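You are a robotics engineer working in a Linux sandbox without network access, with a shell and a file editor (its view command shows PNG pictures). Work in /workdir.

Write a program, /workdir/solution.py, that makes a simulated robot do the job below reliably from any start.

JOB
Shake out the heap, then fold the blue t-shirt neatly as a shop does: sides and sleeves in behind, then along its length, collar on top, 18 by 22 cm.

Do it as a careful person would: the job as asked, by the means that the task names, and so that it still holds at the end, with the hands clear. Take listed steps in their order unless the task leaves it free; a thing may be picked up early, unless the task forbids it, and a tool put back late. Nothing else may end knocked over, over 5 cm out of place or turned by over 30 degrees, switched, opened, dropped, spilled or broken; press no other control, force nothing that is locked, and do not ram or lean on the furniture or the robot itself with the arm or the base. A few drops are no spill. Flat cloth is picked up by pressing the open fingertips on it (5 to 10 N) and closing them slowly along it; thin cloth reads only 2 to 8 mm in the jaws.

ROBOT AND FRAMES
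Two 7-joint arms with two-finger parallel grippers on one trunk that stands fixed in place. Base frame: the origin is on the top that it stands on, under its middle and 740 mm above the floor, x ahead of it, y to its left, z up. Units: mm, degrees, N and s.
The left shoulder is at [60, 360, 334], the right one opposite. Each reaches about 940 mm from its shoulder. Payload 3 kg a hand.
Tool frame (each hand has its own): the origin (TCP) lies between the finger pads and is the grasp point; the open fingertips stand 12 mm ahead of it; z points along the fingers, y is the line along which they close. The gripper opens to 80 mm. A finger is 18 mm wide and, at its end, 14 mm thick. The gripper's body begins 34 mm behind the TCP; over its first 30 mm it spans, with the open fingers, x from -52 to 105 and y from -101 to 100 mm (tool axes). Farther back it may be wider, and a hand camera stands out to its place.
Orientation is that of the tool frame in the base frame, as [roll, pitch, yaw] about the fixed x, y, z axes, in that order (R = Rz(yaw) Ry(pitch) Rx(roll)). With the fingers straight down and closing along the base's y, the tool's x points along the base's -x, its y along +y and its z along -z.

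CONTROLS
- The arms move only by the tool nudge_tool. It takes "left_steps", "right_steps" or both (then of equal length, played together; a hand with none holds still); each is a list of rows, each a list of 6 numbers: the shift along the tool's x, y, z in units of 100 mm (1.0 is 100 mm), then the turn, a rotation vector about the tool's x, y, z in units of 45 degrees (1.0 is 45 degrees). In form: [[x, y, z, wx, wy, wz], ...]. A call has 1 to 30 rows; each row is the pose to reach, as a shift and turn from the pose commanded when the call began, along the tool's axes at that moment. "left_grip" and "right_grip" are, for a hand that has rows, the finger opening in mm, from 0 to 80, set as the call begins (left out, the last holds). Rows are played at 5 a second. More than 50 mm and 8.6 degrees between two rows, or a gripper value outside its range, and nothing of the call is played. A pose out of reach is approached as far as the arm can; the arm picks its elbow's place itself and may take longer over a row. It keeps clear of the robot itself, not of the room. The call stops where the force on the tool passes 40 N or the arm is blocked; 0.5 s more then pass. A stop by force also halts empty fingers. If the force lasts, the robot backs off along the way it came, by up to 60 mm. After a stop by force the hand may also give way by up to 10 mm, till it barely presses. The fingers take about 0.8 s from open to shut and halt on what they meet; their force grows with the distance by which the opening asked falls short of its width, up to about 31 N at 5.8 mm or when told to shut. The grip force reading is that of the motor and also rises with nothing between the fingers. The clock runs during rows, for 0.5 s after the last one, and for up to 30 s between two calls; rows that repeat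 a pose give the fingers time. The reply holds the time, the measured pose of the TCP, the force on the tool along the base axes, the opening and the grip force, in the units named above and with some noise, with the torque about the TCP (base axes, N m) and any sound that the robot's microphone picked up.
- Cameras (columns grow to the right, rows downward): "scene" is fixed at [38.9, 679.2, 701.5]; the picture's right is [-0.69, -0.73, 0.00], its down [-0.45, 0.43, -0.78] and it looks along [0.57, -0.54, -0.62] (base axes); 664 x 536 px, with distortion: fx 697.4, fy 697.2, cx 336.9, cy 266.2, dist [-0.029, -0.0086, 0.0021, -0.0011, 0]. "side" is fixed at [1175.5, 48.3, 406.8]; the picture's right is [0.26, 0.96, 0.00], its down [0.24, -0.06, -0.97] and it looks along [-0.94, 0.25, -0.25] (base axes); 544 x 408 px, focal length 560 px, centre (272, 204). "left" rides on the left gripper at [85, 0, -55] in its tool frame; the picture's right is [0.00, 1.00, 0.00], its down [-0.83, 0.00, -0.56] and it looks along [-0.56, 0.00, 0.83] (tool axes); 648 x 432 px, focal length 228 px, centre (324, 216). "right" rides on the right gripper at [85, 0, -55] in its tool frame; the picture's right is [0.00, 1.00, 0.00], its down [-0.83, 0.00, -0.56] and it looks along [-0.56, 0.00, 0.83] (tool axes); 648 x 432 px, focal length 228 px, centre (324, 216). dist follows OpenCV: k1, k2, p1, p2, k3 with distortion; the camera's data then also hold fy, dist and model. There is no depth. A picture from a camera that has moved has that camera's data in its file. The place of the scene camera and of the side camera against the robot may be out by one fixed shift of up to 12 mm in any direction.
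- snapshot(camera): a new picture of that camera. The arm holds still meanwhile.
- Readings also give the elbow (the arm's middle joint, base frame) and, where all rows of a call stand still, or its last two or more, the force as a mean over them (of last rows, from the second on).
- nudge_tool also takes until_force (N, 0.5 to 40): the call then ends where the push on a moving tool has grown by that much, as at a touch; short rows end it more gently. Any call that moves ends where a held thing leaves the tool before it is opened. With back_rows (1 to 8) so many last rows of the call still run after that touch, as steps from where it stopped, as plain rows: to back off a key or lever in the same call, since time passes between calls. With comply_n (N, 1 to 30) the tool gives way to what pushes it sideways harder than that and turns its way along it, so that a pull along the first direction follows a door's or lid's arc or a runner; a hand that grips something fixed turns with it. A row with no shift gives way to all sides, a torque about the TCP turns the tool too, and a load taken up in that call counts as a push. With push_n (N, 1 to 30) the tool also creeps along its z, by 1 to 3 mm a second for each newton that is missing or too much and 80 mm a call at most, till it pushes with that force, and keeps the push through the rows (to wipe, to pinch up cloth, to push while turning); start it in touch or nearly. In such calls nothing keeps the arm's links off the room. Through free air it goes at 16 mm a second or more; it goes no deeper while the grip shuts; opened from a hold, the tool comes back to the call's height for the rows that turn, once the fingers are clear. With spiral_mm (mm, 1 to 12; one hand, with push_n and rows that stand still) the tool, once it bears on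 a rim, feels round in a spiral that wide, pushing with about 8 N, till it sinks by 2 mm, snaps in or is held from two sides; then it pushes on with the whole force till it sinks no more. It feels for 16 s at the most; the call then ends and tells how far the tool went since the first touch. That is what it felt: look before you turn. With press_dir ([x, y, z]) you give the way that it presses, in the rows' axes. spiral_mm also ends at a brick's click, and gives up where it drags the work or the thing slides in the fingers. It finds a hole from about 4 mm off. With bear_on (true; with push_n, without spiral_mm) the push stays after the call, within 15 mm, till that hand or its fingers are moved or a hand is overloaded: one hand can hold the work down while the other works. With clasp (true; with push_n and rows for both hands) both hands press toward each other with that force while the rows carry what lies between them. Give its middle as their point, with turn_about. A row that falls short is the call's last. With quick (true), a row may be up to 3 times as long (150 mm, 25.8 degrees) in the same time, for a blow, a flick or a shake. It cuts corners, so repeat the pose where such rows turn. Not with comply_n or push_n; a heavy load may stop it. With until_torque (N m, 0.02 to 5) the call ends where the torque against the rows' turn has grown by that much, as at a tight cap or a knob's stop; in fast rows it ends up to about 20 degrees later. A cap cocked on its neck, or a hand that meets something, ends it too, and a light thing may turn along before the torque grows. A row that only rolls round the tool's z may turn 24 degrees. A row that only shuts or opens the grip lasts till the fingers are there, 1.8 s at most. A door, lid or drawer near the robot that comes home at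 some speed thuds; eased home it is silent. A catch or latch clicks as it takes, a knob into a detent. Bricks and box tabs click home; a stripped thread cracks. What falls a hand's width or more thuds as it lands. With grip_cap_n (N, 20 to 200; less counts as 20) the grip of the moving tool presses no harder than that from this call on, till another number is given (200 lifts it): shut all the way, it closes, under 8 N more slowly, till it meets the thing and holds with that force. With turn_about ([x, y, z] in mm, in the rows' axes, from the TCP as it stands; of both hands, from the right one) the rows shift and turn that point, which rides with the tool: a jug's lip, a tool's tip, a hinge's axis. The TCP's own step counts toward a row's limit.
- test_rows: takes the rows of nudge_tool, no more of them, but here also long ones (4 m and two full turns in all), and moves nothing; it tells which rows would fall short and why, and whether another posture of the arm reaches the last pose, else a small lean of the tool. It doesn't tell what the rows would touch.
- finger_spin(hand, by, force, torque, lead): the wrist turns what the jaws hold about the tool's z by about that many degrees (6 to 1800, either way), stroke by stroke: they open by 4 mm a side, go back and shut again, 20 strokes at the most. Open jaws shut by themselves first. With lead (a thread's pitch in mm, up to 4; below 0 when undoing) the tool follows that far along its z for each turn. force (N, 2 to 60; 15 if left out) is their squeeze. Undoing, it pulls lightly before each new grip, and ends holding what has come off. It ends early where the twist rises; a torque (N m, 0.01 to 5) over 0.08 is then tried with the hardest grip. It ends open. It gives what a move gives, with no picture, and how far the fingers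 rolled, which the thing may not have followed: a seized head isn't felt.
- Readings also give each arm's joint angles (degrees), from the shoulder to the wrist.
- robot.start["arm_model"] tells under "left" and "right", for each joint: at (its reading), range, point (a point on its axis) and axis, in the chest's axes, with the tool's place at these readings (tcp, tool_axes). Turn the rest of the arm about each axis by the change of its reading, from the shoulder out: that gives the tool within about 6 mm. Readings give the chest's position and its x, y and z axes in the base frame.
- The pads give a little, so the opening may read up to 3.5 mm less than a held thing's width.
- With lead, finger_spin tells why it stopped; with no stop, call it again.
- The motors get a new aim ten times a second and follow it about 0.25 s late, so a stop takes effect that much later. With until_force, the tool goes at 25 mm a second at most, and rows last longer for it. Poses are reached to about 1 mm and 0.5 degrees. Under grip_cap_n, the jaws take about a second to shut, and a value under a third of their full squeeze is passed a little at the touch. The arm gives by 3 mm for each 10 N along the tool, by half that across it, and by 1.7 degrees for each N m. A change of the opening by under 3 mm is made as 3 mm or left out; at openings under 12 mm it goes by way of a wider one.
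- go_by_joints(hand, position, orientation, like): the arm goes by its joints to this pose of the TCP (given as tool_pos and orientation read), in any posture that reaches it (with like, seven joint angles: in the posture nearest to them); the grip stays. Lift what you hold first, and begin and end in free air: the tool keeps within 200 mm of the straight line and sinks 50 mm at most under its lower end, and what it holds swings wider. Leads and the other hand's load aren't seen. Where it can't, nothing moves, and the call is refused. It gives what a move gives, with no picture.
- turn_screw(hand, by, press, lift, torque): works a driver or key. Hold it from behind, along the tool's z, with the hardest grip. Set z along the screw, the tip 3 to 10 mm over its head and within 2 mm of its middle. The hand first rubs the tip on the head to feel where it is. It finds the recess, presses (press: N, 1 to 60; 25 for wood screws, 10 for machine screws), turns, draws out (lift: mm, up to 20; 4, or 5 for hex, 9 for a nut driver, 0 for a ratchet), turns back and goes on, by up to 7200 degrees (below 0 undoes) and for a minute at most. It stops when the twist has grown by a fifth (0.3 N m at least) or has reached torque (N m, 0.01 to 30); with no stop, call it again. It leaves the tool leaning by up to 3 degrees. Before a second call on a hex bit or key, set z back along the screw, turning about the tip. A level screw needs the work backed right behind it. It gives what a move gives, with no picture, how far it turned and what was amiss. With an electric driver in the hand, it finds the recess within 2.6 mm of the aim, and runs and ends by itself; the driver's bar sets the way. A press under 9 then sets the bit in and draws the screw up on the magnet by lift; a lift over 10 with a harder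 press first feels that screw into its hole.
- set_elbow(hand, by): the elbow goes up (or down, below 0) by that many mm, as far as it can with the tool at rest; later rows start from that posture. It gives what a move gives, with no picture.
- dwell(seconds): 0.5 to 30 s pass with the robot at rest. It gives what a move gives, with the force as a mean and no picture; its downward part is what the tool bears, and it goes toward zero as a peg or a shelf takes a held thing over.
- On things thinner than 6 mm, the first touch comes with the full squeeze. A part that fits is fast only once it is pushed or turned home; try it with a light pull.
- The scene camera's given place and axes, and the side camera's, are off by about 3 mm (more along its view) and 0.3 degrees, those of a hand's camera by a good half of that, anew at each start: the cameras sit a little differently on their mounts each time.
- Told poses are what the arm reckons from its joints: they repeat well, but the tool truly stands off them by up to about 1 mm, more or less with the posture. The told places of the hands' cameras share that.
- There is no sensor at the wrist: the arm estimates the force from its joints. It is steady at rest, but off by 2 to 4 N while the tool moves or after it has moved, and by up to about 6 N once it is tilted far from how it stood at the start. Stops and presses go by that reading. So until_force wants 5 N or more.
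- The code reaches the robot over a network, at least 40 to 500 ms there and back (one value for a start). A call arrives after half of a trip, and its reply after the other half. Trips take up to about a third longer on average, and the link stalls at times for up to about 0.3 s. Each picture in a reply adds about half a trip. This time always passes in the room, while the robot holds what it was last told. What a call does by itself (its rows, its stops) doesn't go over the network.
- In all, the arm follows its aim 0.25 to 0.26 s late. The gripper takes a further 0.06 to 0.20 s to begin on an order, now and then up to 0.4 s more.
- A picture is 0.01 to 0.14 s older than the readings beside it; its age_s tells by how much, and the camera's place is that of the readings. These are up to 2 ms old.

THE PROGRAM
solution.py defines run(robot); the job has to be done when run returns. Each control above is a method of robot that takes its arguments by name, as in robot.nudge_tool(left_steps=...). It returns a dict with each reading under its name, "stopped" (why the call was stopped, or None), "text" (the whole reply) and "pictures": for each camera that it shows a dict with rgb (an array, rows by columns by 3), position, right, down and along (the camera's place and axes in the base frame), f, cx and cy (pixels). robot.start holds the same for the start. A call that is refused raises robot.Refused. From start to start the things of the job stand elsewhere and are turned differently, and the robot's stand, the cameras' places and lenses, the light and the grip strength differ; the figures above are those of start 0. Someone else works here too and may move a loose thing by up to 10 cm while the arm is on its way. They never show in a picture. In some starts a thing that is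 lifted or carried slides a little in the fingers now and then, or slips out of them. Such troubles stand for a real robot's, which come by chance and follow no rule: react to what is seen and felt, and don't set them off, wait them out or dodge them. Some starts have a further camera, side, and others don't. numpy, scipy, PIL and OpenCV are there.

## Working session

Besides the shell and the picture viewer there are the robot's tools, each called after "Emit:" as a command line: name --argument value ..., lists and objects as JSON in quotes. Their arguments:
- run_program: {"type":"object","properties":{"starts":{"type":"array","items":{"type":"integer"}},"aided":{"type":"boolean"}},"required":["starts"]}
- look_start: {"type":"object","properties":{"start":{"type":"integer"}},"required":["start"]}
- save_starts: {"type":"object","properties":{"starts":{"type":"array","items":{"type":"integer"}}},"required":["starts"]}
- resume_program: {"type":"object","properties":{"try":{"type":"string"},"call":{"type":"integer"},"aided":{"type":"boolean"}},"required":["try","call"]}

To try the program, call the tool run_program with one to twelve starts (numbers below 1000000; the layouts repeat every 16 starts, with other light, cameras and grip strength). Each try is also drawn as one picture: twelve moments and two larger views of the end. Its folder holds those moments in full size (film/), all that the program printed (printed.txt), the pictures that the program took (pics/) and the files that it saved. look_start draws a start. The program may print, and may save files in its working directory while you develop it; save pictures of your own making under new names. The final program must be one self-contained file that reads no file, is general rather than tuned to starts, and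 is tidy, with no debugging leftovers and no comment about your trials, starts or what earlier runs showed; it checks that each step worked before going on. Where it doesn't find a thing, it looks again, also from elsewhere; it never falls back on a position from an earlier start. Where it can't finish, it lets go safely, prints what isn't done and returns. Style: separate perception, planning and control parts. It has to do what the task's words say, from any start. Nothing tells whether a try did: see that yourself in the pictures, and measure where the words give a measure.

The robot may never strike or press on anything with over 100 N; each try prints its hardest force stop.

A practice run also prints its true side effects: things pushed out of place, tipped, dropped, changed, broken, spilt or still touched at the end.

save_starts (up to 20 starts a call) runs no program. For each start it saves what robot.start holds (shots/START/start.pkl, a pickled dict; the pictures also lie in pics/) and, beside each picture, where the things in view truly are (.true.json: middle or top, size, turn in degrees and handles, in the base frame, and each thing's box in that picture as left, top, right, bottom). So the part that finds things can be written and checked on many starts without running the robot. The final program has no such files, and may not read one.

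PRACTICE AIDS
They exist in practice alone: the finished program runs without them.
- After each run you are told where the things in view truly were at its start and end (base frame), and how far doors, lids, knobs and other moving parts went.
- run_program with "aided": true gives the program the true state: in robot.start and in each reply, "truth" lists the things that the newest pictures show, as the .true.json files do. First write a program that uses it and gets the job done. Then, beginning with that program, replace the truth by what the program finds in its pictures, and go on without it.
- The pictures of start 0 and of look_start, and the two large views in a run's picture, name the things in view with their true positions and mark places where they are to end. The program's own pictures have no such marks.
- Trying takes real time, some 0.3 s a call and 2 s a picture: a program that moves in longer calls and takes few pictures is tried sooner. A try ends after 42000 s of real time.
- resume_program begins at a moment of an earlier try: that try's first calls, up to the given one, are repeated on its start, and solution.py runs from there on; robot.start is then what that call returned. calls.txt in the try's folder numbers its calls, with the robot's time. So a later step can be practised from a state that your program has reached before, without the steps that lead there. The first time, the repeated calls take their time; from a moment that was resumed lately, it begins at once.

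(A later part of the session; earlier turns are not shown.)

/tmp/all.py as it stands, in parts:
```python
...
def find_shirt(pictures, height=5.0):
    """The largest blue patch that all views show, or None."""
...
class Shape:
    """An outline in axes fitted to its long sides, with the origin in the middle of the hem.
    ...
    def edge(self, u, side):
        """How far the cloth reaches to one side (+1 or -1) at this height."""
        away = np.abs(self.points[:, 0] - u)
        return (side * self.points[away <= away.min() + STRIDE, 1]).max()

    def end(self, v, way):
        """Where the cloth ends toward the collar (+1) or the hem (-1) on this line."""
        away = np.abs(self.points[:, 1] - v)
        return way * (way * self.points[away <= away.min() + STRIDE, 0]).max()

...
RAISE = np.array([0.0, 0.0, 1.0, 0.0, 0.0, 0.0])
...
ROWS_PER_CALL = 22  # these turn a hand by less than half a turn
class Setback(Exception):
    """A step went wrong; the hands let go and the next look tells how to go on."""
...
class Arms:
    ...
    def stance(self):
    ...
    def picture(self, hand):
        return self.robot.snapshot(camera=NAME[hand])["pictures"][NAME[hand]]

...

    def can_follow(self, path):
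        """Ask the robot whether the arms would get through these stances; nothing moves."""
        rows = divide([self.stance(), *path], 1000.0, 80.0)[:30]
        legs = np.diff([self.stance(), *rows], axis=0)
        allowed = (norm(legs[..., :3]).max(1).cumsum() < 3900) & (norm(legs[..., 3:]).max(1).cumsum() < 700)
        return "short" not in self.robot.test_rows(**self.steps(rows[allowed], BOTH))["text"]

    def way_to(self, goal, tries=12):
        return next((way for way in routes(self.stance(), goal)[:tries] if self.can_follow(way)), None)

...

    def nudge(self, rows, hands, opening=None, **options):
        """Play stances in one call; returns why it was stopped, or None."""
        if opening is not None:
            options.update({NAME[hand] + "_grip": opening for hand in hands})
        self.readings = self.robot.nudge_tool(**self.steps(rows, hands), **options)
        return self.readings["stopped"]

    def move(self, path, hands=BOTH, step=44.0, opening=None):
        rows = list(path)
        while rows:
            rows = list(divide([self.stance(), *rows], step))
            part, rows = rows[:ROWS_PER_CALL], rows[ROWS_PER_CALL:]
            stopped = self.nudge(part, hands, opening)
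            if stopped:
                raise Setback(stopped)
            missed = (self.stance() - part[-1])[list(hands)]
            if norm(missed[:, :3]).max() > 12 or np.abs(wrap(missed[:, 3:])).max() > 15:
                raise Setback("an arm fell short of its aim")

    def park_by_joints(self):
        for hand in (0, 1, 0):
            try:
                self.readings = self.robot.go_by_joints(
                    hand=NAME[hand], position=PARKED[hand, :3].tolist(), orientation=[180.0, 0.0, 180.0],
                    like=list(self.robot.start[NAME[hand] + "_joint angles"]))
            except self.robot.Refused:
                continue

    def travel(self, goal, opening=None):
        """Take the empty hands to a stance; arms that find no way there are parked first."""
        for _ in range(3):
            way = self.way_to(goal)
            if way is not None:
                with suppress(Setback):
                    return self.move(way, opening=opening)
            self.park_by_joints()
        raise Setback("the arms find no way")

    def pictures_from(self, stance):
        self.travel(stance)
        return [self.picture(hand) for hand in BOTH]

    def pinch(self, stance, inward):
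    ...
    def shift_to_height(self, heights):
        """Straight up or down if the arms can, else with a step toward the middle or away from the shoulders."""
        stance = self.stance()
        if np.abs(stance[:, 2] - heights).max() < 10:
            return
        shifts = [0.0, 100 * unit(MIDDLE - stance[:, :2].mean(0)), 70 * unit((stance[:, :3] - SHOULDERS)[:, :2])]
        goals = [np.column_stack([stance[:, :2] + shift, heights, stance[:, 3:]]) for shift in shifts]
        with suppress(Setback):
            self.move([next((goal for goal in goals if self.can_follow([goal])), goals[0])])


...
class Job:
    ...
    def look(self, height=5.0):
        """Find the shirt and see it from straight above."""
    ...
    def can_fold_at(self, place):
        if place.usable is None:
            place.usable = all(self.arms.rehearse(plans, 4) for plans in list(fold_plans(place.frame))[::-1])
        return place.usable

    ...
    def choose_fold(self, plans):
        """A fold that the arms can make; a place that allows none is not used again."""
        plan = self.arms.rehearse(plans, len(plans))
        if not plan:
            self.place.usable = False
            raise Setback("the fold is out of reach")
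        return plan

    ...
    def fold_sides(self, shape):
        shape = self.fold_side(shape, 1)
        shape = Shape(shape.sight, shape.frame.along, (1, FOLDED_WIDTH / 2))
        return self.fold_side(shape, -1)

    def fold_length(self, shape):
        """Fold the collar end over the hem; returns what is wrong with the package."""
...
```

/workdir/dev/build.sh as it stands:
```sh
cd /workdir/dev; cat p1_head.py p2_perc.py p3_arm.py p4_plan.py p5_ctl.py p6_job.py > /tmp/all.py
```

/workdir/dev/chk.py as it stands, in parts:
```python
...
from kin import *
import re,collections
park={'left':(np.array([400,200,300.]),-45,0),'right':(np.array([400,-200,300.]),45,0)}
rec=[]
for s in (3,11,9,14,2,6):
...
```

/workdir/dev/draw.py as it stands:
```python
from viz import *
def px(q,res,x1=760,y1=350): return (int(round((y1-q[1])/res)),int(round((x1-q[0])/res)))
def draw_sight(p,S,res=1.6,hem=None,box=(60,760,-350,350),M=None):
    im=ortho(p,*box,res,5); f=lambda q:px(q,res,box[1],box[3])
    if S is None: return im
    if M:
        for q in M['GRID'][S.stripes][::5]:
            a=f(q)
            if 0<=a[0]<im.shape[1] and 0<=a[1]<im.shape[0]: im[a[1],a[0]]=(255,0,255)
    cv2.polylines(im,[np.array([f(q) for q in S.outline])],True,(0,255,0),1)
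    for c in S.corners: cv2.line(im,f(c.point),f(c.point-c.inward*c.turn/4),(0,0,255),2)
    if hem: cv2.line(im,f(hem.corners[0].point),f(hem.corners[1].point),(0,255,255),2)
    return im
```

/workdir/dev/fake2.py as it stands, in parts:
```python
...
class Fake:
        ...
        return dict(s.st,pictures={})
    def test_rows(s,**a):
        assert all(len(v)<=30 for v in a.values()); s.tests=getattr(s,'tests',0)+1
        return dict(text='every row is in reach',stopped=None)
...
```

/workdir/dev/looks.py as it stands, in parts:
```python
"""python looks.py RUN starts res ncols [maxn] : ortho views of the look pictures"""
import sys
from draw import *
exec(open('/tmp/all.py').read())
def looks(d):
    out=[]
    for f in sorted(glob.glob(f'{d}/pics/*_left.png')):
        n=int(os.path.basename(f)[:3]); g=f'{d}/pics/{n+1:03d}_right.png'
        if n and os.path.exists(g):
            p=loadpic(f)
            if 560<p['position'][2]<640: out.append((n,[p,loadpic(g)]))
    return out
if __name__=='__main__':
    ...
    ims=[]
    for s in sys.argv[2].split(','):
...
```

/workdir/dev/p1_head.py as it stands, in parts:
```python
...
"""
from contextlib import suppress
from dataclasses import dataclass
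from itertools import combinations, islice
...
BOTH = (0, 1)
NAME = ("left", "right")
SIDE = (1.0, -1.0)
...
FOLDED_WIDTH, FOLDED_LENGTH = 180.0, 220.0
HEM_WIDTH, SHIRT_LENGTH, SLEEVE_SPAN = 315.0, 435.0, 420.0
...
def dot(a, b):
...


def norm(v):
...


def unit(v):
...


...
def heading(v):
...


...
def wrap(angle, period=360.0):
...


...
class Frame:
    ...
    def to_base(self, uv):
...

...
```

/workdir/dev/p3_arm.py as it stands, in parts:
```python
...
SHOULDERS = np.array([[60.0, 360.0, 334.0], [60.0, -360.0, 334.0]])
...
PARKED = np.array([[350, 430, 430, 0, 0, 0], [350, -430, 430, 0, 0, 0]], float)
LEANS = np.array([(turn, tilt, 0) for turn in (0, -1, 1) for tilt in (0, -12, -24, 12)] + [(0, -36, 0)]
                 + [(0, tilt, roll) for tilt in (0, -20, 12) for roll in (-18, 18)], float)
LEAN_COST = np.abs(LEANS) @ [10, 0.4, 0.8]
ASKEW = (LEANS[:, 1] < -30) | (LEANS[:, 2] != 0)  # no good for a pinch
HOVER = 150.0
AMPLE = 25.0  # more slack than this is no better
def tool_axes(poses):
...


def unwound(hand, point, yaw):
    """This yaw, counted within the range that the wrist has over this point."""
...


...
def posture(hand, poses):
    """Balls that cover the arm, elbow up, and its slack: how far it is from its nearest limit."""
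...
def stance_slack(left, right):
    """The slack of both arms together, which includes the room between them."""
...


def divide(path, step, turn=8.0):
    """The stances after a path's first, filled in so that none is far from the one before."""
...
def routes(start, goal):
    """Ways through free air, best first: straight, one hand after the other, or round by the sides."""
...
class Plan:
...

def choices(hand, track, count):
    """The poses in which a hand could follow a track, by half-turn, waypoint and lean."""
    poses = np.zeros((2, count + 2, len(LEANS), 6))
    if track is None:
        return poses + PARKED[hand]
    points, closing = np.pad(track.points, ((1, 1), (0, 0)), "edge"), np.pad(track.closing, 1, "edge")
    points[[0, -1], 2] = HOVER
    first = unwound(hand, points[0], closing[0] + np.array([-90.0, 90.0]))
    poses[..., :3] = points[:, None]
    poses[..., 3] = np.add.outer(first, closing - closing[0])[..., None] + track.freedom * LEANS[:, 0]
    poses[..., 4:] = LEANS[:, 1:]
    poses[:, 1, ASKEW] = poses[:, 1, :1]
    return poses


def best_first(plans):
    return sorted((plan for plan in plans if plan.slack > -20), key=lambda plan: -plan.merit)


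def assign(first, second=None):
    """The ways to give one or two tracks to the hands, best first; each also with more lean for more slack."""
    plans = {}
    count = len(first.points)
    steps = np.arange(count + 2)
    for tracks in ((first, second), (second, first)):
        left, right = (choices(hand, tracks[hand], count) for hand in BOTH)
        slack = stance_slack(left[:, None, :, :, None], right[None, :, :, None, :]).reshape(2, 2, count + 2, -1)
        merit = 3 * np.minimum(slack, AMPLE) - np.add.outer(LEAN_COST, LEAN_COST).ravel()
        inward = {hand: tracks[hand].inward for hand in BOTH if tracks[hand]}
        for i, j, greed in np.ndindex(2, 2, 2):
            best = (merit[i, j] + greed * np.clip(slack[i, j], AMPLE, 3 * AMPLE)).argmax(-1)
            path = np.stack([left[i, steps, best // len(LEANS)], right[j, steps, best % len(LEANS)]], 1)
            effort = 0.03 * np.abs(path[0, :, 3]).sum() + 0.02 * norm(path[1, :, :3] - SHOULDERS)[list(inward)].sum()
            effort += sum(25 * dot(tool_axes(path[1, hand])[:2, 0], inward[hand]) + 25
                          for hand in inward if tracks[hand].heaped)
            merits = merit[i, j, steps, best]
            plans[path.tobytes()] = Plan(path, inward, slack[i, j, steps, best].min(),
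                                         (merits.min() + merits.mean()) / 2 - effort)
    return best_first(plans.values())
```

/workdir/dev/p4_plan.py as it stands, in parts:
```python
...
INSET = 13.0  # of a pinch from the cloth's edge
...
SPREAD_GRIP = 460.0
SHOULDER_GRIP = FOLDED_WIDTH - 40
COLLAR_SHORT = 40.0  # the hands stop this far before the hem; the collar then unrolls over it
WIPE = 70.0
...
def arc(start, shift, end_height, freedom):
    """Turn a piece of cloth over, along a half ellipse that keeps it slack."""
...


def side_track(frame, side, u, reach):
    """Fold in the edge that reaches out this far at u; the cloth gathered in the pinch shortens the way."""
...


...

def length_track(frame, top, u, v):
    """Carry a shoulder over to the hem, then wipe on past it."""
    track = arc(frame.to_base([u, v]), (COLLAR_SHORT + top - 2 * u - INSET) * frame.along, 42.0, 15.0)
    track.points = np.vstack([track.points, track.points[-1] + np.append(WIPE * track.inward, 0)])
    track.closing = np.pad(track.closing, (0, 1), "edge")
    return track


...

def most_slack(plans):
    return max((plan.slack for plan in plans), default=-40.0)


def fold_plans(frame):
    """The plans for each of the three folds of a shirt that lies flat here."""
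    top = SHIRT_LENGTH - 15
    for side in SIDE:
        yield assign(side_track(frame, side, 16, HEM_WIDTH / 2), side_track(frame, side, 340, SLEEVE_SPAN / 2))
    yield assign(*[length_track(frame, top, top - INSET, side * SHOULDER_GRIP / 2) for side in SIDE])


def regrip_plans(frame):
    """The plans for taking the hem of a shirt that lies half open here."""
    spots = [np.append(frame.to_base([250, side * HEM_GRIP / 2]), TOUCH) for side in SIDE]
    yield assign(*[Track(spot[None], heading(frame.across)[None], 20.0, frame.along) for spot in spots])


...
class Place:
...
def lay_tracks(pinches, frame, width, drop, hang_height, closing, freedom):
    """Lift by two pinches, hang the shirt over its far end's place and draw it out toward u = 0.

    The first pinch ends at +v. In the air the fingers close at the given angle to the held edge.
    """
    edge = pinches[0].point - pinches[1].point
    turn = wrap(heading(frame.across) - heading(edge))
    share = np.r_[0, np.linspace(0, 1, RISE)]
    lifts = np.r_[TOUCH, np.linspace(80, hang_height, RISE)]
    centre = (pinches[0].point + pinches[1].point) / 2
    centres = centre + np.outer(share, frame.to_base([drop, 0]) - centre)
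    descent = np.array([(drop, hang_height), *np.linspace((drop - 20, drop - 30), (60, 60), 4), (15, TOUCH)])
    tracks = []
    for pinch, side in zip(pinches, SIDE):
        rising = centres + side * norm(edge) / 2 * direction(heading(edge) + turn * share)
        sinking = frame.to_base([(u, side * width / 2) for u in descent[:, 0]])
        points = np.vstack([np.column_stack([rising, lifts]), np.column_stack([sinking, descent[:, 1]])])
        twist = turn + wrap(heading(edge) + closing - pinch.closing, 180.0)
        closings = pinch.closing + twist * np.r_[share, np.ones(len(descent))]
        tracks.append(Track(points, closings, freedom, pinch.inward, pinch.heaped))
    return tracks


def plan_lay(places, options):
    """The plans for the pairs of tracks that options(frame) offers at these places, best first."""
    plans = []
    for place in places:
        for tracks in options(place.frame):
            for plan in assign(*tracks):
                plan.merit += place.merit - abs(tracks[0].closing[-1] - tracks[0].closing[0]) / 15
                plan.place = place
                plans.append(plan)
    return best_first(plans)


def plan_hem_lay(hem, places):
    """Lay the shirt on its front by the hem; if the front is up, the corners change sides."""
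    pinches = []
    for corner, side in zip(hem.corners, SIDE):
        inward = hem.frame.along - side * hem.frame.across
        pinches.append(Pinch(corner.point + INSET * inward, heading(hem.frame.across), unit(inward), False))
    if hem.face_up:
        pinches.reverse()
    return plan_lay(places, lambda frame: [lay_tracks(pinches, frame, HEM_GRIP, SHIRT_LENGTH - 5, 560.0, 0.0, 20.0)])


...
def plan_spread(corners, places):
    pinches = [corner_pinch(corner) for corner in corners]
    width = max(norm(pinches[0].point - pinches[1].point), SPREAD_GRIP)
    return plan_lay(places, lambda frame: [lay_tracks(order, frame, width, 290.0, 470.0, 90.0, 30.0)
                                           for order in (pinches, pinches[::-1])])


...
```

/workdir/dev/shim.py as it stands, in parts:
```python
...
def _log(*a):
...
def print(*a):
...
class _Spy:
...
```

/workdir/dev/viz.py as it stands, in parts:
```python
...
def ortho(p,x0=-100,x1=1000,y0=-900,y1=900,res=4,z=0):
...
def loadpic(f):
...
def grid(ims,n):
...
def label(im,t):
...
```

```bash
cd /workdir/dev; python - <<'E'
def sub(f,a,b):
    s=open(f).read(); assert s.count(a)==1,(f,a); open(f,'w').write(s.replace(a,b))
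def between(f,a,b,new):
    s=open(f).read(); i=s.index(a); j=s.index(b,i) if b else len(s); open(f,'w').write(s[:i]+new+s[j:])
sub('p1_head.py','from contextlib import suppress\n','import re\nfrom contextlib import suppress\n')
between('p3_arm.py','def choices(',None,'''def choices(hand, track, count):
    """The poses in which a hand could follow a track, by half-turn, waypoint and lean."""
    poses = np.zeros((2, count + 2, len(LEANS), 6))
    if track is None:
        return poses + PARKED[hand]
    points, closing = np.pad(track.points, ((1, 1), (0, 0)), "edge"), np.pad(track.closing, 1, "edge")
    points[[0, -1], 2] = HOVER
    first = unwound(hand, points[0], closing[0] + np.array([-90.0, 90.0]))
    poses[..., :3] = points[:, None]
    poses[..., 3] = np.add.outer(first, closing - closing[0])[..., None] + track.freedom * LEANS[:, 0]
    poses[..., 4:] = LEANS[:, 1:]
    return poses


def cheapest_leans(costs, stiffness):
    """The series of lean pairs with the least sum of costs[waypoint, left, right] and changes."""
    totals = [costs[0]]
    for cost, weight in zip(costs[1:], stiffness):
        half = (totals[-1][:, None, :] + weight * LEAN_CHANGE[:, :, None]).min(0)
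        totals.append((half[:, :, None] + weight * LEAN_CHANGE).min(1) + cost)
    leans = [np.unravel_index(totals[-1].argmin(), costs[0].shape)]
    for total, weight in zip(totals[-2::-1], stiffness[::-1]):
        total = total + weight * np.add.outer(*LEAN_CHANGE[list(leans[-1])])
        leans.append(np.unravel_index(total.argmin(), total.shape))
    return np.array(leans[::-1]).T


def best_first(plans):
    return sorted((plan for plan in plans if plan.slack > -30), key=lambda plan: -plan.merit)


def assign(first, second=None, variety=5):
    """The ways to give one or two tracks to the hands, best first; variety adds ones that lean otherwise."""
    plans = {}
    count = len(first.points)
    steps = np.arange(count + 2)
    low = np.pad(first.points[:, 2] < 50, 1)
    stiffness = np.where(low[1:] & low[:-1], 3.0, 0.6)
    for tracks in ((first, second), (second, first)):
        left, right = (choices(hand, tracks[hand], count) for hand in BOTH)
        slack = stance_slack(left[:, None, :, :, None], right[None, :, :, None, :])
        lack = np.maximum(AMPLE - slack, 0)
        costs = 2 * lack + lack ** 2 / 30 + np.add.outer(LEAN_COST, LEAN_COST)
        costs[:, :, 1, ASKEW] = costs[:, :, 1, :, ASKEW] = 1e6
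        inward = {hand: tracks[hand].inward for hand in BOTH if tracks[hand]}
        for i, j, taste in np.ndindex(2, 2, variety):
            a, b = cheapest_leans(costs[i, j] + np.add.outer(*TASTES[taste]), stiffness)
            path = np.stack([left[i, steps, a], right[j, steps, b]], 1)
            effort = 0.03 * np.abs(path[0, :, 3]).sum() + 0.02 * norm(path[1, :, :3] - SHOULDERS)[list(inward)].sum()
            effort += sum(25 * dot(tool_axes(path[1, hand])[:2, 0], inward[hand]) + 25
                          for hand in inward if tracks[hand].heaped)
            cost = costs[i, j, steps, a, b]
            plans[path.tobytes()] = Plan(path, inward, slack[i, j, steps, a, b].min(),
                                         -(cost.max() + cost.mean()) / 2 - effort)
    return best_first(plans.values())
''')
sub('p3_arm.py','''ASKEW = (''','''LEAN_CHANGE = norm((LEANS[:, None] - LEANS) * [20, 1, 1])
TASTES = np.random.default_rng(0).normal(size=(12, 2, len(LEANS))) * np.linspace(0, 5, 12)[:, None, None] ** 0.5 * 11
ASKEW = (''')
sub('p4_plan.py','''def fold_plans(frame):''','''def fold_plans(frame, variety=1):''')
sub('p4_plan.py','side_track(frame, side, 340, SLEEVE_SPAN / 2))','side_track(frame, side, 340, SLEEVE_SPAN / 2), variety)')
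sub('p4_plan.py',"heading(frame.across)[None], 20.0, frame.along) for spot in spots])","heading(frame.across)[None], 20.0, frame.along) for spot in spots], 1)")
sub('p4_plan.py',"for plan in assign(*tracks):","for plan in assign(*tracks, 2):")
sub('p4_plan.py',"HEM_GRIP, SHIRT_LENGTH - 5, 560.0","HEM_GRIP, SHIRT_LENGTH + 35, 560.0")
sub('p4_plan.py',"*np.linspace((drop - 20, drop - 30), (60, 60), 4)","*np.linspace((drop - 20, hang_height - 165), (60, 60), 4)")
sub('p4_plan.py',"width, 290.0, 470.0, 90.0, 30.0)","width, 290.0, 450.0, 90.0, 30.0)")
between('p4_plan.py','def length_track(','def most_slack(','''def length_track(frame, start, v):
    """Carry a shoulder over to the hem, drawing it out to this line; then wipe on past the hem."""
    track = arc(frame.to_base(start), (COLLAR_SHORT - start[0]) * frame.along, 42.0, 15.0)
    track.points[:, :2] += np.outer(np.minimum(np.arange(len(track.points)) / 2, 1), (v - start[1]) * frame.across)
    track.points = np.vstack([track.points, track.points[-1] + np.append(WIPE * track.inward, 0)])
    track.closing = np.pad(track.closing, (0, 1), "edge")
    return track


def plan_length(shape):
    """Both shoulders are taken at the very corners, so that the folded edges stay where they are."""
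    lines = [side * (shape.edge(shape.length - 45, side) - CORNER_INSET) for side in SIDE]
    top = np.mean([max(shape.end(v, 1), shape.length - 25) for v in lines])
    width = min(lines[0] - lines[1] + SHOULDER_SPREAD, FOLDED_WIDTH)
    return assign(*[length_track(shape.frame, (top - INSET, v), side * width / 2) for v, side in zip(lines, SIDE)], 12)


''')
sub('p4_plan.py','''    top = SHIRT_LENGTH - 15
''','')
sub('p4_plan.py','''    yield assign(*[length_track(frame, top, top - INSET, side * SHOULDER_GRIP / 2) for side in SIDE])
''','''    yield assign(*[length_track(frame, (SHIRT_LENGTH - 32, side * 75), side * 85) for side in SIDE], variety)
''')
sub('p4_plan.py','SHOULDER_GRIP = FOLDED_WIDTH - 40\n','CORNER_INSET = 10.0  # of a shoulder pinch from the folded edge\nSHOULDER_SPREAD = 22.0  # the cloth between the shoulder pinches unrolls by this much\n')
between('p5_ctl.py','    def can_follow(self','    def nudge(self','''    def first_short(self, path):
        """Ask the robot which of these stances the arms would first fall short of, if any; nothing moves."""
        legs = [divide(leg, 1000.0, 80.0) for leg in zip([self.stance(), *path], path)]
        rows = np.concatenate(legs)[:30]
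        strides = np.diff([self.stance(), *rows], axis=0)
        allowed = (norm(strides[..., :3]).max(1).cumsum() < 3900) & (norm(strides[..., 3:]).max(1).cumsum() < 700)
        short = re.findall(r"fall short: row (\\d+)", self.robot.test_rows(**self.steps(rows[allowed], BOTH))["text"])
        return np.searchsorted(np.cumsum([len(leg) for leg in legs]), min(map(int, short))) if short else None

    def rehearse(self, plans, tries=20):
        """The first of these plans that the arms can get to, follow and come away from; or None."""
        for plan in islice(plans, tries):
            core = [plan.path[1] - 14 * RAISE, *plan.path[2:]]
            ways, backs = routes(self.stance(), plan.path[0])[:4], routes(plan.path[-1], PARKED)[:4]
            while ways and backs:
                short = self.first_short([*ways[0], *core, *backs[0]])
                if short is None:
                    return plan
                if 0 <= short - len(ways[0]) < len(core):
                    break
                (ways if short < len(ways[0]) else backs).pop(0)
        return None

''')
between('p5_ctl.py','    def move(self','    def park_by_joints','''    def move(self, path, hands=BOTH, step=44.0, opening=None):
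        """Go through these stances. A row that falls short ends its call; a few such rows are passed over."""
        rows, misses = list(path), 0
        while rows:
            rows = list(divide([self.stance(), *rows], step))
            part = np.array(rows[:ROWS_PER_CALL])
            stopped = self.nudge(part, hands, opening)
            if stopped and "blocked" not in stopped:
                raise Setback(stopped)
            off = (part - self.stance())[:, list(hands)]
            errors = np.maximum(norm(off[..., :3]), np.abs(wrap(off[..., 3:])).max(-1)).max(1)
            reached = len(part) - 1 if errors[-1] < 12 else errors.argmin()
            misses += errors[-1] >= 12
            if misses > 5 or errors[reached] > 30:
                raise Setback("an arm fell short of its aim")
            rows = rows[reached + 1:]

    def raise_elbows(self):
        """The elbows wander as the arms work; the plans count on them being up."""
        for hand in BOTH:
            sag = posture(hand, self.stance()[hand])[0][1, 2] - self.readings[NAME[hand] + "_elbow"][2]
            if sag > 10:
                with suppress(self.robot.Refused):
                    self.readings = self.robot.set_elbow(hand=NAME[hand], by=float(sag))

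''')
sub('p5_ctl.py','''            way = self.way_to(goal)
''','''            way = next((way for way in routes(self.stance(), goal) if self.first_short(way) is None), None)
''')
sub('p5_ctl.py','''        self.travel(stance)
        return''','''        self.travel(stance)
        self.raise_elbows()
        return''')
sub('p5_ctl.py','if self.can_follow([goal])','if self.first_short([goal]) is None')
sub('p6_job.py','all(self.arms.rehearse(plans, 4) for plans in list(fold_plans(place.frame))[::-1])','all(self.arms.rehearse(plans, 5) for plans in list(fold_plans(place.frame, 3))[::-1])')
sub('p6_job.py','self.arms.rehearse(plans, len(plans))','self.arms.rehearse(plans, 70)')
sub('fake2.py',"    def test_rows(s,**a):","    def set_elbow(s,**a): return dict(s.st)\n    def test_rows(s,**a):")
E
cat > res.py <<'E'


def run(robot):
    spy=_Spy(robot); arms=Arms(spy); job=Job(arms)
    T=robot.start['truth'][0]; hem=np.mean(T['own_corners'][:2],0)[:2]; neck=np.array(T['neck'][:2]); job.spot=(hem+neck)/2
    job.place=Place(None,None,0)
    _nudge=arms.nudge
    def nudge(rows,hands,opening=None,**o):
        r=_nudge(rows,hands,opening,**o)
        if arms.stance()[:,2].max()<70 and opening in SNAP: [arms.picture(h) for h in BOTH]
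        return r
    arms.nudge=nudge
    try:
        shape=Shape(job.look(),unit(neck-hem))
        if T['lies_open']>0.75: shape=job.fold_sides(shape)
        print(job.fold_length(shape))
    finally:
        _log('END',spy.T); _pk.dump(spy.rec,open('rec.pkl','wb'))
SNAP=(0,16,60)
E
sh build.sh; python fake2.py 3f 9 2; cat /tmp/all.py shim.py res.py > ../solution.py; for s in 67 64 77; do grep -B3 'Folding the collar' ../runs/010_start$s/log.txt | cut -c1-100;  grep -B3 -m1 'Folding a side' ../runs/010_start$s/log.txt | cut -c1-100; done
```

```text
===== 3f
Shaking the heap out by two corners
Shaking the shirt out by its hem
Folding a side in
Folding a side in
Folding the collar end over
The folded shirt measures 186 by 225 mm
The shirt is folded
  clock 108 cpu 20
===== 9
Shaking the heap out by two corners
Shaking the shirt out by its hem
     low slack -1 [350. 172.  88. -66.  -0.  -0.] [ 96.  62.  88. 114. -18.  14.]
Folding a side in
Folding a side in
     low slack -10 [ 146. -189.   27.  -46.  -24.    0.] [ 63. 130.  27. 134. -24.   0.]
     low slack -10 [ 146. -188.   27.  -46.  -24.    0.] [ 63. 130.  27. 134. -24.   0.]
     low slack -10 [ 146. -188.   27.  -46.  -24.    0.] [ 63. 130.  27. 134. -24.   0.]
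     low slack -5 [ 152. -186.   47.  -46.  -24.    0.] [ 66. 131.  38. 134. -24.   0.]
Folding the collar end over
     low slack -5 [ 436. -139.   57.   24.  -24.   -0.] [ 281. -208.   57.   24.  -12.   -0.]
     low slack -5 [ 436. -139.   27.   24.  -24.    0.] [ 281. -208.   27.   24.  -12.   -0.]
     low slack -5 [ 436. -139.   27.   24.  -24.    0.] [ 281. -208.   27.   24.  -12.   -0.]
     low slack -1 [ 434. -133.   46.   24.  -27.    0.] [ 277. -202.   46.   24.  -12.   -0.]
The folded shirt measures 188 by 220 mm
The shirt is folded
  clock 125 cpu 26
===== 2
Shaking the heap out by two corners
Shaking the shirt out by its hem
Folding a side in
Folding a side in
Folding the collar end over
The folded shirt measures 186 by 222 mm
The shirt is folded
  clock 112 cpu 16
93 t124.1 w57527 l=3 r=3 L[191,-104,150,-2,0,0] F[-1,-1,-1] g31.6 R[520,-83,150,-2,0,0] F[0,0,-4] g3
   tests ok
95 t127.1 w57537 l=11 r=11 L[428,69,521,0,-18,0] F[0,-1,0] g31.6 R[431,-232,521,0,-18,0] F[-1,0,-1] 
## Folding the collar end over
59 t75.1 w57023 l=3 r=3 L[207,102,150,-1,-12,0] F[-1,-2,0] g32.4 R[204,-174,150,-1,-36,0] F[3,1,-3] 
   tests ok
61 t78.3 w57030 l=11 r=11 L[463,111,518,0,-18,0] F[-1,-1,0] g32.4 R[463,-190,518,0,-18,0] F[-1,-1,-3
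## Folding a side in
95 t157.2 w57705 l=3 r=3 L[528,42,150,41,0,0] F[0,1,1] g32.3 R[310,-183,149,41,-12,0] F[-4,0,0] g32.
   tests ok
97 t160.4 w57713 l=10 r=10 L[471,100,520,0,-18,0] F[0,0,1] g32.3 R[472,-199,521,0,-18,0] F[-2,0,-2] 
## Folding the collar end over
   tests ok
64 t104.9 w57095 l=22 r=22 L[414,119,464,4,-19,0] F[0,1,1] g31.7 R[445,-163,463,32,-15,0] F[-2,0,0] 
65 t106.7 w57100 l=5 r=5 L[460,149,520,0,-18,0] F[0,1,0] g31.7 R[460,-150,520,0,-18,0] F[-2,1,-1] g3
## Folding a side in
88 t137.7 w57567 l=3 r=3 L[198,169,150,-67,-24,1] F[3,-2,0] g32.1 R[348,-141,150,112,0,0] F[0,0,-2] 
   tests ok
90 t141.3 w57577 l=15 r=15 L[353,150,519,0,-18,0] F[0,2,-2] g32.1 R[351,-148,520,0,-18,0] F[-1,1,-1]
## Folding the collar end over
   tests ok
57 t96.2 w57081 l=22 r=22 L[383,192,508,0,-15,0] F[0,0,-2] g31.5 R[383,-191,505,0,-16,0] F[0,2,-1] g
58 t96.9 w57083 l=1 r=1 L[388,150,520,0,-18,1] F[-1,0,-1] g31.5 R[388,-149,521,0,-18,0] F[-1,1,-2] g
## Folding a side in
```

Emit:
resume_program --try "010_start67" --call 95 --aided true

```text
start 67: the program ran to its end; ended at 168 s after 54 calls; force stops 0; side effects: none; picture: runs/011_start67/film.png
truly, at the start (base frame, mm): blue t-shirt middle [426.0, -5.0, 32.0], its own corners (two of the hem, then the upper outer ends) [[505.0, -15.0, 1.0], [432.0, -9.0, 1.0], [397.0, 102.0, 1.0], [465.0, -91.0, 1.0]], the middle of its top edge [348.0, 34.0, 5.0], 20% lying open
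truly, at the end (base frame, mm): blue t-shirt middle [276.0, -43.0, 15.0], its own corners (two of the hem, then the upper outer ends) [[207.0, -107.0, 22.0], [199.0, -1.0, 10.0], [269.0, 17.0, 19.0], [278.0, -141.0, 9.0]], the middle of its top edge [214.0, -24.0, 33.0], 26% lying open
Folding the collar end over
The folded shirt measures 197 by 215 mm
[]
```

Emit:
resume_program --try "010_start64" --call 97 --aided true

```text
start 64: the program ran to its end; ended at 193 s after 27 calls; force stops 0; side effects: none; picture: runs/012_start64/film.png
truly, at the start (base frame, mm): blue t-shirt middle [497.0, 382.0, 32.0], its own corners (two of the hem, then the upper outer ends) [[576.0, 376.0, 1.0], [503.0, 378.0, 1.0], [461.0, 487.0, 1.0], [540.0, 299.0, 1.0]], the middle of its top edge [417.0, 416.0, 5.0], 21% lying open
truly, at the end (base frame, mm): blue t-shirt middle [317.0, -107.0, 14.0], its own corners (two of the hem, then the upper outer ends) [[269.0, -175.0, 10.0], [255.0, -139.0, 8.0], [282.0, -107.0, 14.0], [399.0, -162.0, 1.0]], the middle of its top edge [237.0, -183.0, 2.0], 27% lying open
Folding the collar end over
The folded shirt measures 195 by 226 mm
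[]
```

```bash
cd /workdir/runs; for d in 011_start67 012_start64; do cat $d/log.txt | sed 's/F\[[-0-9,]*\] //g' | cut -c1-230; ls $d/pics/*.png | xargs -n1 basename | tr '\n' ' '; done; cd ../dev; cat > snaps.py <<'E'
"""python snaps.py dir... : close hand pictures + final ortho"""
import sys
from looks import *
ims=[]
for d in sys.argv[1:]:
    d='../runs/'+d; L=looks(d); n0=L[-2][0] if len(L)>1 else 0
    fs=[f for f in sorted(glob.glob(d+'/pics/*_left.png')+glob.glob(d+'/pics/*_right.png')) if int(os.path.basename(f)[:3])>n0]
    close=[f for f in fs if loadpic(f)['position'][2]<140][-6:]
    for f in close: ims.append(label(cv2.imread(f)[30:405,137:512].copy(),os.path.basename(f)))
    P=L[-1][1]; S=find_shirt(P,15); c=S.centre; h=150
    for p in P: ims.append(label(ortho(p,c[0]-h,c[0]+h,c[1]-h,c[1]+h,0.8,20),d[-11:]))
cv2.imwrite('../v/a.png',grid(ims,4))
E
python snaps.py 011_start67 012_start64
```

```text
   tests ok
2 t128.2 w64825 l=1 r=1 L[440,84,520,0,-18,0] g31.6 R[440,-215,520,0,-18,0] g31.6   | [[199,-125,22],[178,-2,25],[495,-19,17],[506,-113,15]] [591,-67,2] 0.5 39.0
## Folding the collar end over
   tests l12:robot's_body l12:robot's_body l14:robot's_body l12:robot's_body l12:robot's_body l14:robot's_body l12:robot's_body l14:robot's_body l12:robot's_body l12:robot's_body l14:robot's_body l12:robot's_body ok ok
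19 t134.9 w64871 l=14 r=14 lgrip=40 rgrip=40 L[581,-1,150,-94,12,0] g39.6 R[572,-142,150,101,12,0] g39.6   | [[199,-125,22],[178,-2,25],[495,-19,17],[506,-113,15]] [591,-67,2] 0.5 39.0
22 t137.2 w64886 l=5 r=5 lgrip=40 rgrip=40 L[581,-1,27,-94,12,0] g39.6 R[572,-142,28,101,12,0] g39.6   | [[199,-125,22],[178,-2,25],[495,-19,17],[506,-113,15]] [591,-67,2] 0.5 39.0
23 t138.6 w64906 l=4 r=4 push_n=8.0 L[581,-4,17,-94,12,0] g39.7 R[572,-140,15,101,12,0] g39.8   | [[199,-125,22],[178,-2,25],[495,-20,17],[506,-112,15]] [591,-67,2] 0.5 39.0
24 t140.9 w64954 l=1 r=1 push_n=8.0 lgrip=0 rgrip=0 L[581,-5,17,-94,12,0] g4.6 R[572,-139,15,101,12,0] g3.2   | [[213,-123,22],[194,0,26],[513,-21,17],[523,-111,17]] [589,-66,3] 0.48 39.0
27 t147.5 w65134 l=22 r=22 L[228,35,76,-101,12,0] g4.1 R[217,-124,74,86,-19,-18] g3.0   | [[214,-122,18],[195,2,22],[270,17,18],[285,-145,9]] [231,-43,60] 0.25 82.0
28 t148.6 w65160 l=2 r=2 L[216,36,43,-109,12,0] g4.1 R[206,-126,42,86,-20,-18] g3.0   | [[212,-121,12],[198,1,8],[269,16,18],[283,-145,8]] [219,-44,28] 0.25 49.0
29 t150.1 w65194 l=1 r=1 lgrip=16 rgrip=16 L[216,36,43,-109,12,0] g16.1 R[206,-126,42,86,-20,-18] g16.0   | [[207,-107,22],[199,-1,10],[269,16,18],[278,-141,9]] [217,-27,37] 0.25 48.0
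32 t152.4 w65257 l=6 r=6 lgrip=60 rgrip=60 L[147,43,41,-109,12,0] g60.0 R[136,-124,41,86,-20,-18] g59.8   | [[207,-107,22],[199,-1,10],[269,17,19],[278,-141,9]] [213,-24,33] 0.26 43.0
35 t155.8 w65320 l=3 r=3 L[146,43,150,-109,12,0] g60.0 R[135,-123,150,86,-21,-18] g59.8   | [[207,-107,22],[199,-1,10],[269,17,19],[278,-141,9]] [214,-24,33] 0.26 43.0
   tests l1:joint_6,_7 l1:joint_6,_7 l3:joint_6,_7 l1:joint_1,_6 l1:joint_1,_6 l1:joint_1,_6 l1:joint_1,_6 l1:joint_1,_6 l1:joint_1,_6 l3:joint_1,_6 l3:joint_1,_6 l3:joint_1,_6
48 t162.0 w65364 hand=left position=[350.0, 430.0, 430.0] orientation=[180.0, 0.0, 180.0] like=[3.2, -6.5, 28.2, 95.3, 12.4, 105.3, 32.6] L[350,430,430,0,0,0] g60.0 R[135,-123,150,86,-21,-18] g59.8   | [[207,-107,22],[199,-1,10],[
49 t164.6 w65376 hand=right position=[350.0, -430.0, 430.0] orientation=[180.0, 0.0, 180.0] like=[12.7, -17.4, 2.6, 107.3, 6.0, 107.2, 15.9] L[350,430,430,0,0,0] g60.0 R[350,-430,430,0,0,0] g59.8   | [[207,-107,22],[199,-1,10],[26
50 t165.5 w65381 hand=left position=[350.0, 430.0, 430.0] orientation=[180.0, 0.0, 180.0] like=[3.2, -6.5, 28.2, 95.3, 12.4, 105.3, 32.6] L[350,430,430,0,0,0] g60.0 R[350,-430,430,0,0,0] g59.8   | [[207,-107,22],[199,-1,10],[269,1
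   tests ok
52 t167.9 w65391 l=8 r=8 L[339,100,520,0,-18,0] g60.0 R[340,-199,519,0,-18,0] g59.8   | [[207,-107,22],[199,-1,10],[269,17,19],[278,-141,9]] [214,-24,33] 0.26 43.0
## The folded shirt measures 197 by 215 mm
## []
END {'name': 'blue t-shirt', 'centre': [276.0, -43.0, 15.0], 'corners': [[161.0, -90.0, 27.0], [366.0, -143.0, 17.0], [377.0, 43.0, 15.0], [166.0, 38.0, 21.0]], 'top_z': 43.0, 'own_corners': [[207.0, -107.0, 22.0], [199.0, -1.0, 1
117_left.png 118_right.png 135_left.png 136_right.png 140_left.png 141_right.png 146_left.png 147_right.png 149_left.png 150_right.png 171_left.png 172_right.png    tests ok
2 t161.7 w67050 l=1 r=1 L[455,119,520,0,-18,0] g32.3 R[455,-181,519,0,-18,0] g32.3   | [[256,-188,11],[229,-132,18],[465,45,7],[538,0,21]] [567,97,2] 0.52 36.0
## Folding the collar end over
   tests ok ok
7 t166.4 w67063 l=11 r=11 lgrip=40 rgrip=40 L[497,153,151,-49,12,0] g40.3 R[598,37,150,-49,-24,0] g40.3   | [[256,-188,11],[229,-132,18],[465,45,7],[538,0,21]] [567,97,2] 0.52 36.0
10 t169.1 w67076 l=5 r=5 lgrip=40 rgrip=40 L[498,152,27,-49,12,0] g40.3 R[598,37,26,-49,-24,0] g40.3   | [[256,-188,11],[229,-132,18],[465,45,7],[538,0,21]] [567,97,2] 0.52 36.0
11 t170.6 w67103 l=4 r=4 push_n=8.0 L[500,150,17,-49,12,0] g40.3 R[596,41,18,-49,-24,0] g40.3   | [[256,-188,11],[229,-132,18],[465,45,7],[539,2,21]] [567,97,2] 0.52 36.0
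12 t173.0 w67145 l=1 r=1 push_n=8.0 lgrip=0 rgrip=0 L[500,150,16,-49,12,0] g3.8 R[595,42,18,-49,-24,0] g3.2   | [[268,-181,11],[242,-125,18],[477,55,7],[551,13,22]] [572,96,3] 0.5 36.0
15 t179.0 w67251 l=22 r=22 L[220,-74,65,-49,0,0] g3.8 R[330,-204,59,-49,-33,0] g2.9   | [[270,-181,12],[250,-132,12],[279,-103,11],[399,-161,1]] [290,-142,48] 0.24 69.0
16 t180.0 w67282 l=1 r=1 L[213,-78,43,-49,0,0] g3.8 R[328,-210,42,-49,-36,0] g2.9   | [[270,-181,12],[250,-135,6],[279,-104,13],[399,-161,1]] [285,-146,28] 0.24 47.0
17 t181.8 w67340 l=1 r=1 lgrip=16 rgrip=16 L[213,-78,43,-49,0,0] g15.7 R[328,-210,42,-49,-36,0] g16.0   | [[268,-175,11],[255,-139,9],[283,-107,13],[398,-162,1]] [288,-145,36] 0.24 50.0
20 t184.6 w67395 l=6 r=6 lgrip=60 rgrip=60 L[159,-124,40,-49,0,0] g59.8 R[275,-256,41,-49,-36,0] g60.5   | [[269,-175,10],[255,-139,8],[282,-107,14],[399,-162,1]] [237,-183,2] 0.27 38.0
23 t186.8 w67426 l=3 r=3 L[159,-124,150,-49,0,0] g59.8 R[274,-256,150,-49,-36,0] g60.5   | [[269,-175,10],[255,-139,8],[282,-107,14],[399,-162,1]] [237,-183,2] 0.27 38.0
   tests ok
25 t191.9 w67437 l=20 r=20 L[374,49,521,0,-18,0] g59.8 R[374,-247,520,0,-18,0] g60.5   | [[269,-175,10],[255,-139,8],[282,-107,14],[399,-162,1]] [237,-183,2] 0.27 38.0
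## The folded shirt measures 195 by 226 mm
## []
END {'name': 'blue t-shirt', 'centre': [317.0, -107.0, 14.0], 'corners': [[179.0, -116.0, 10.0], [282.0, -239.0, 27.0], [446.0, -101.0, 14.0], [336.0, 18.0, 23.0]], 'top_z': 38.0, 'own_corners': [[269.0, -175.0, 10.0], [255.0, -13
123_left.png 124_right.png 128_left.png 129_right.png 134_left.png 135_right.png 140_left.png 141_right.png 143_left.png 144_right.png 149_left.png 150_right.png 
```

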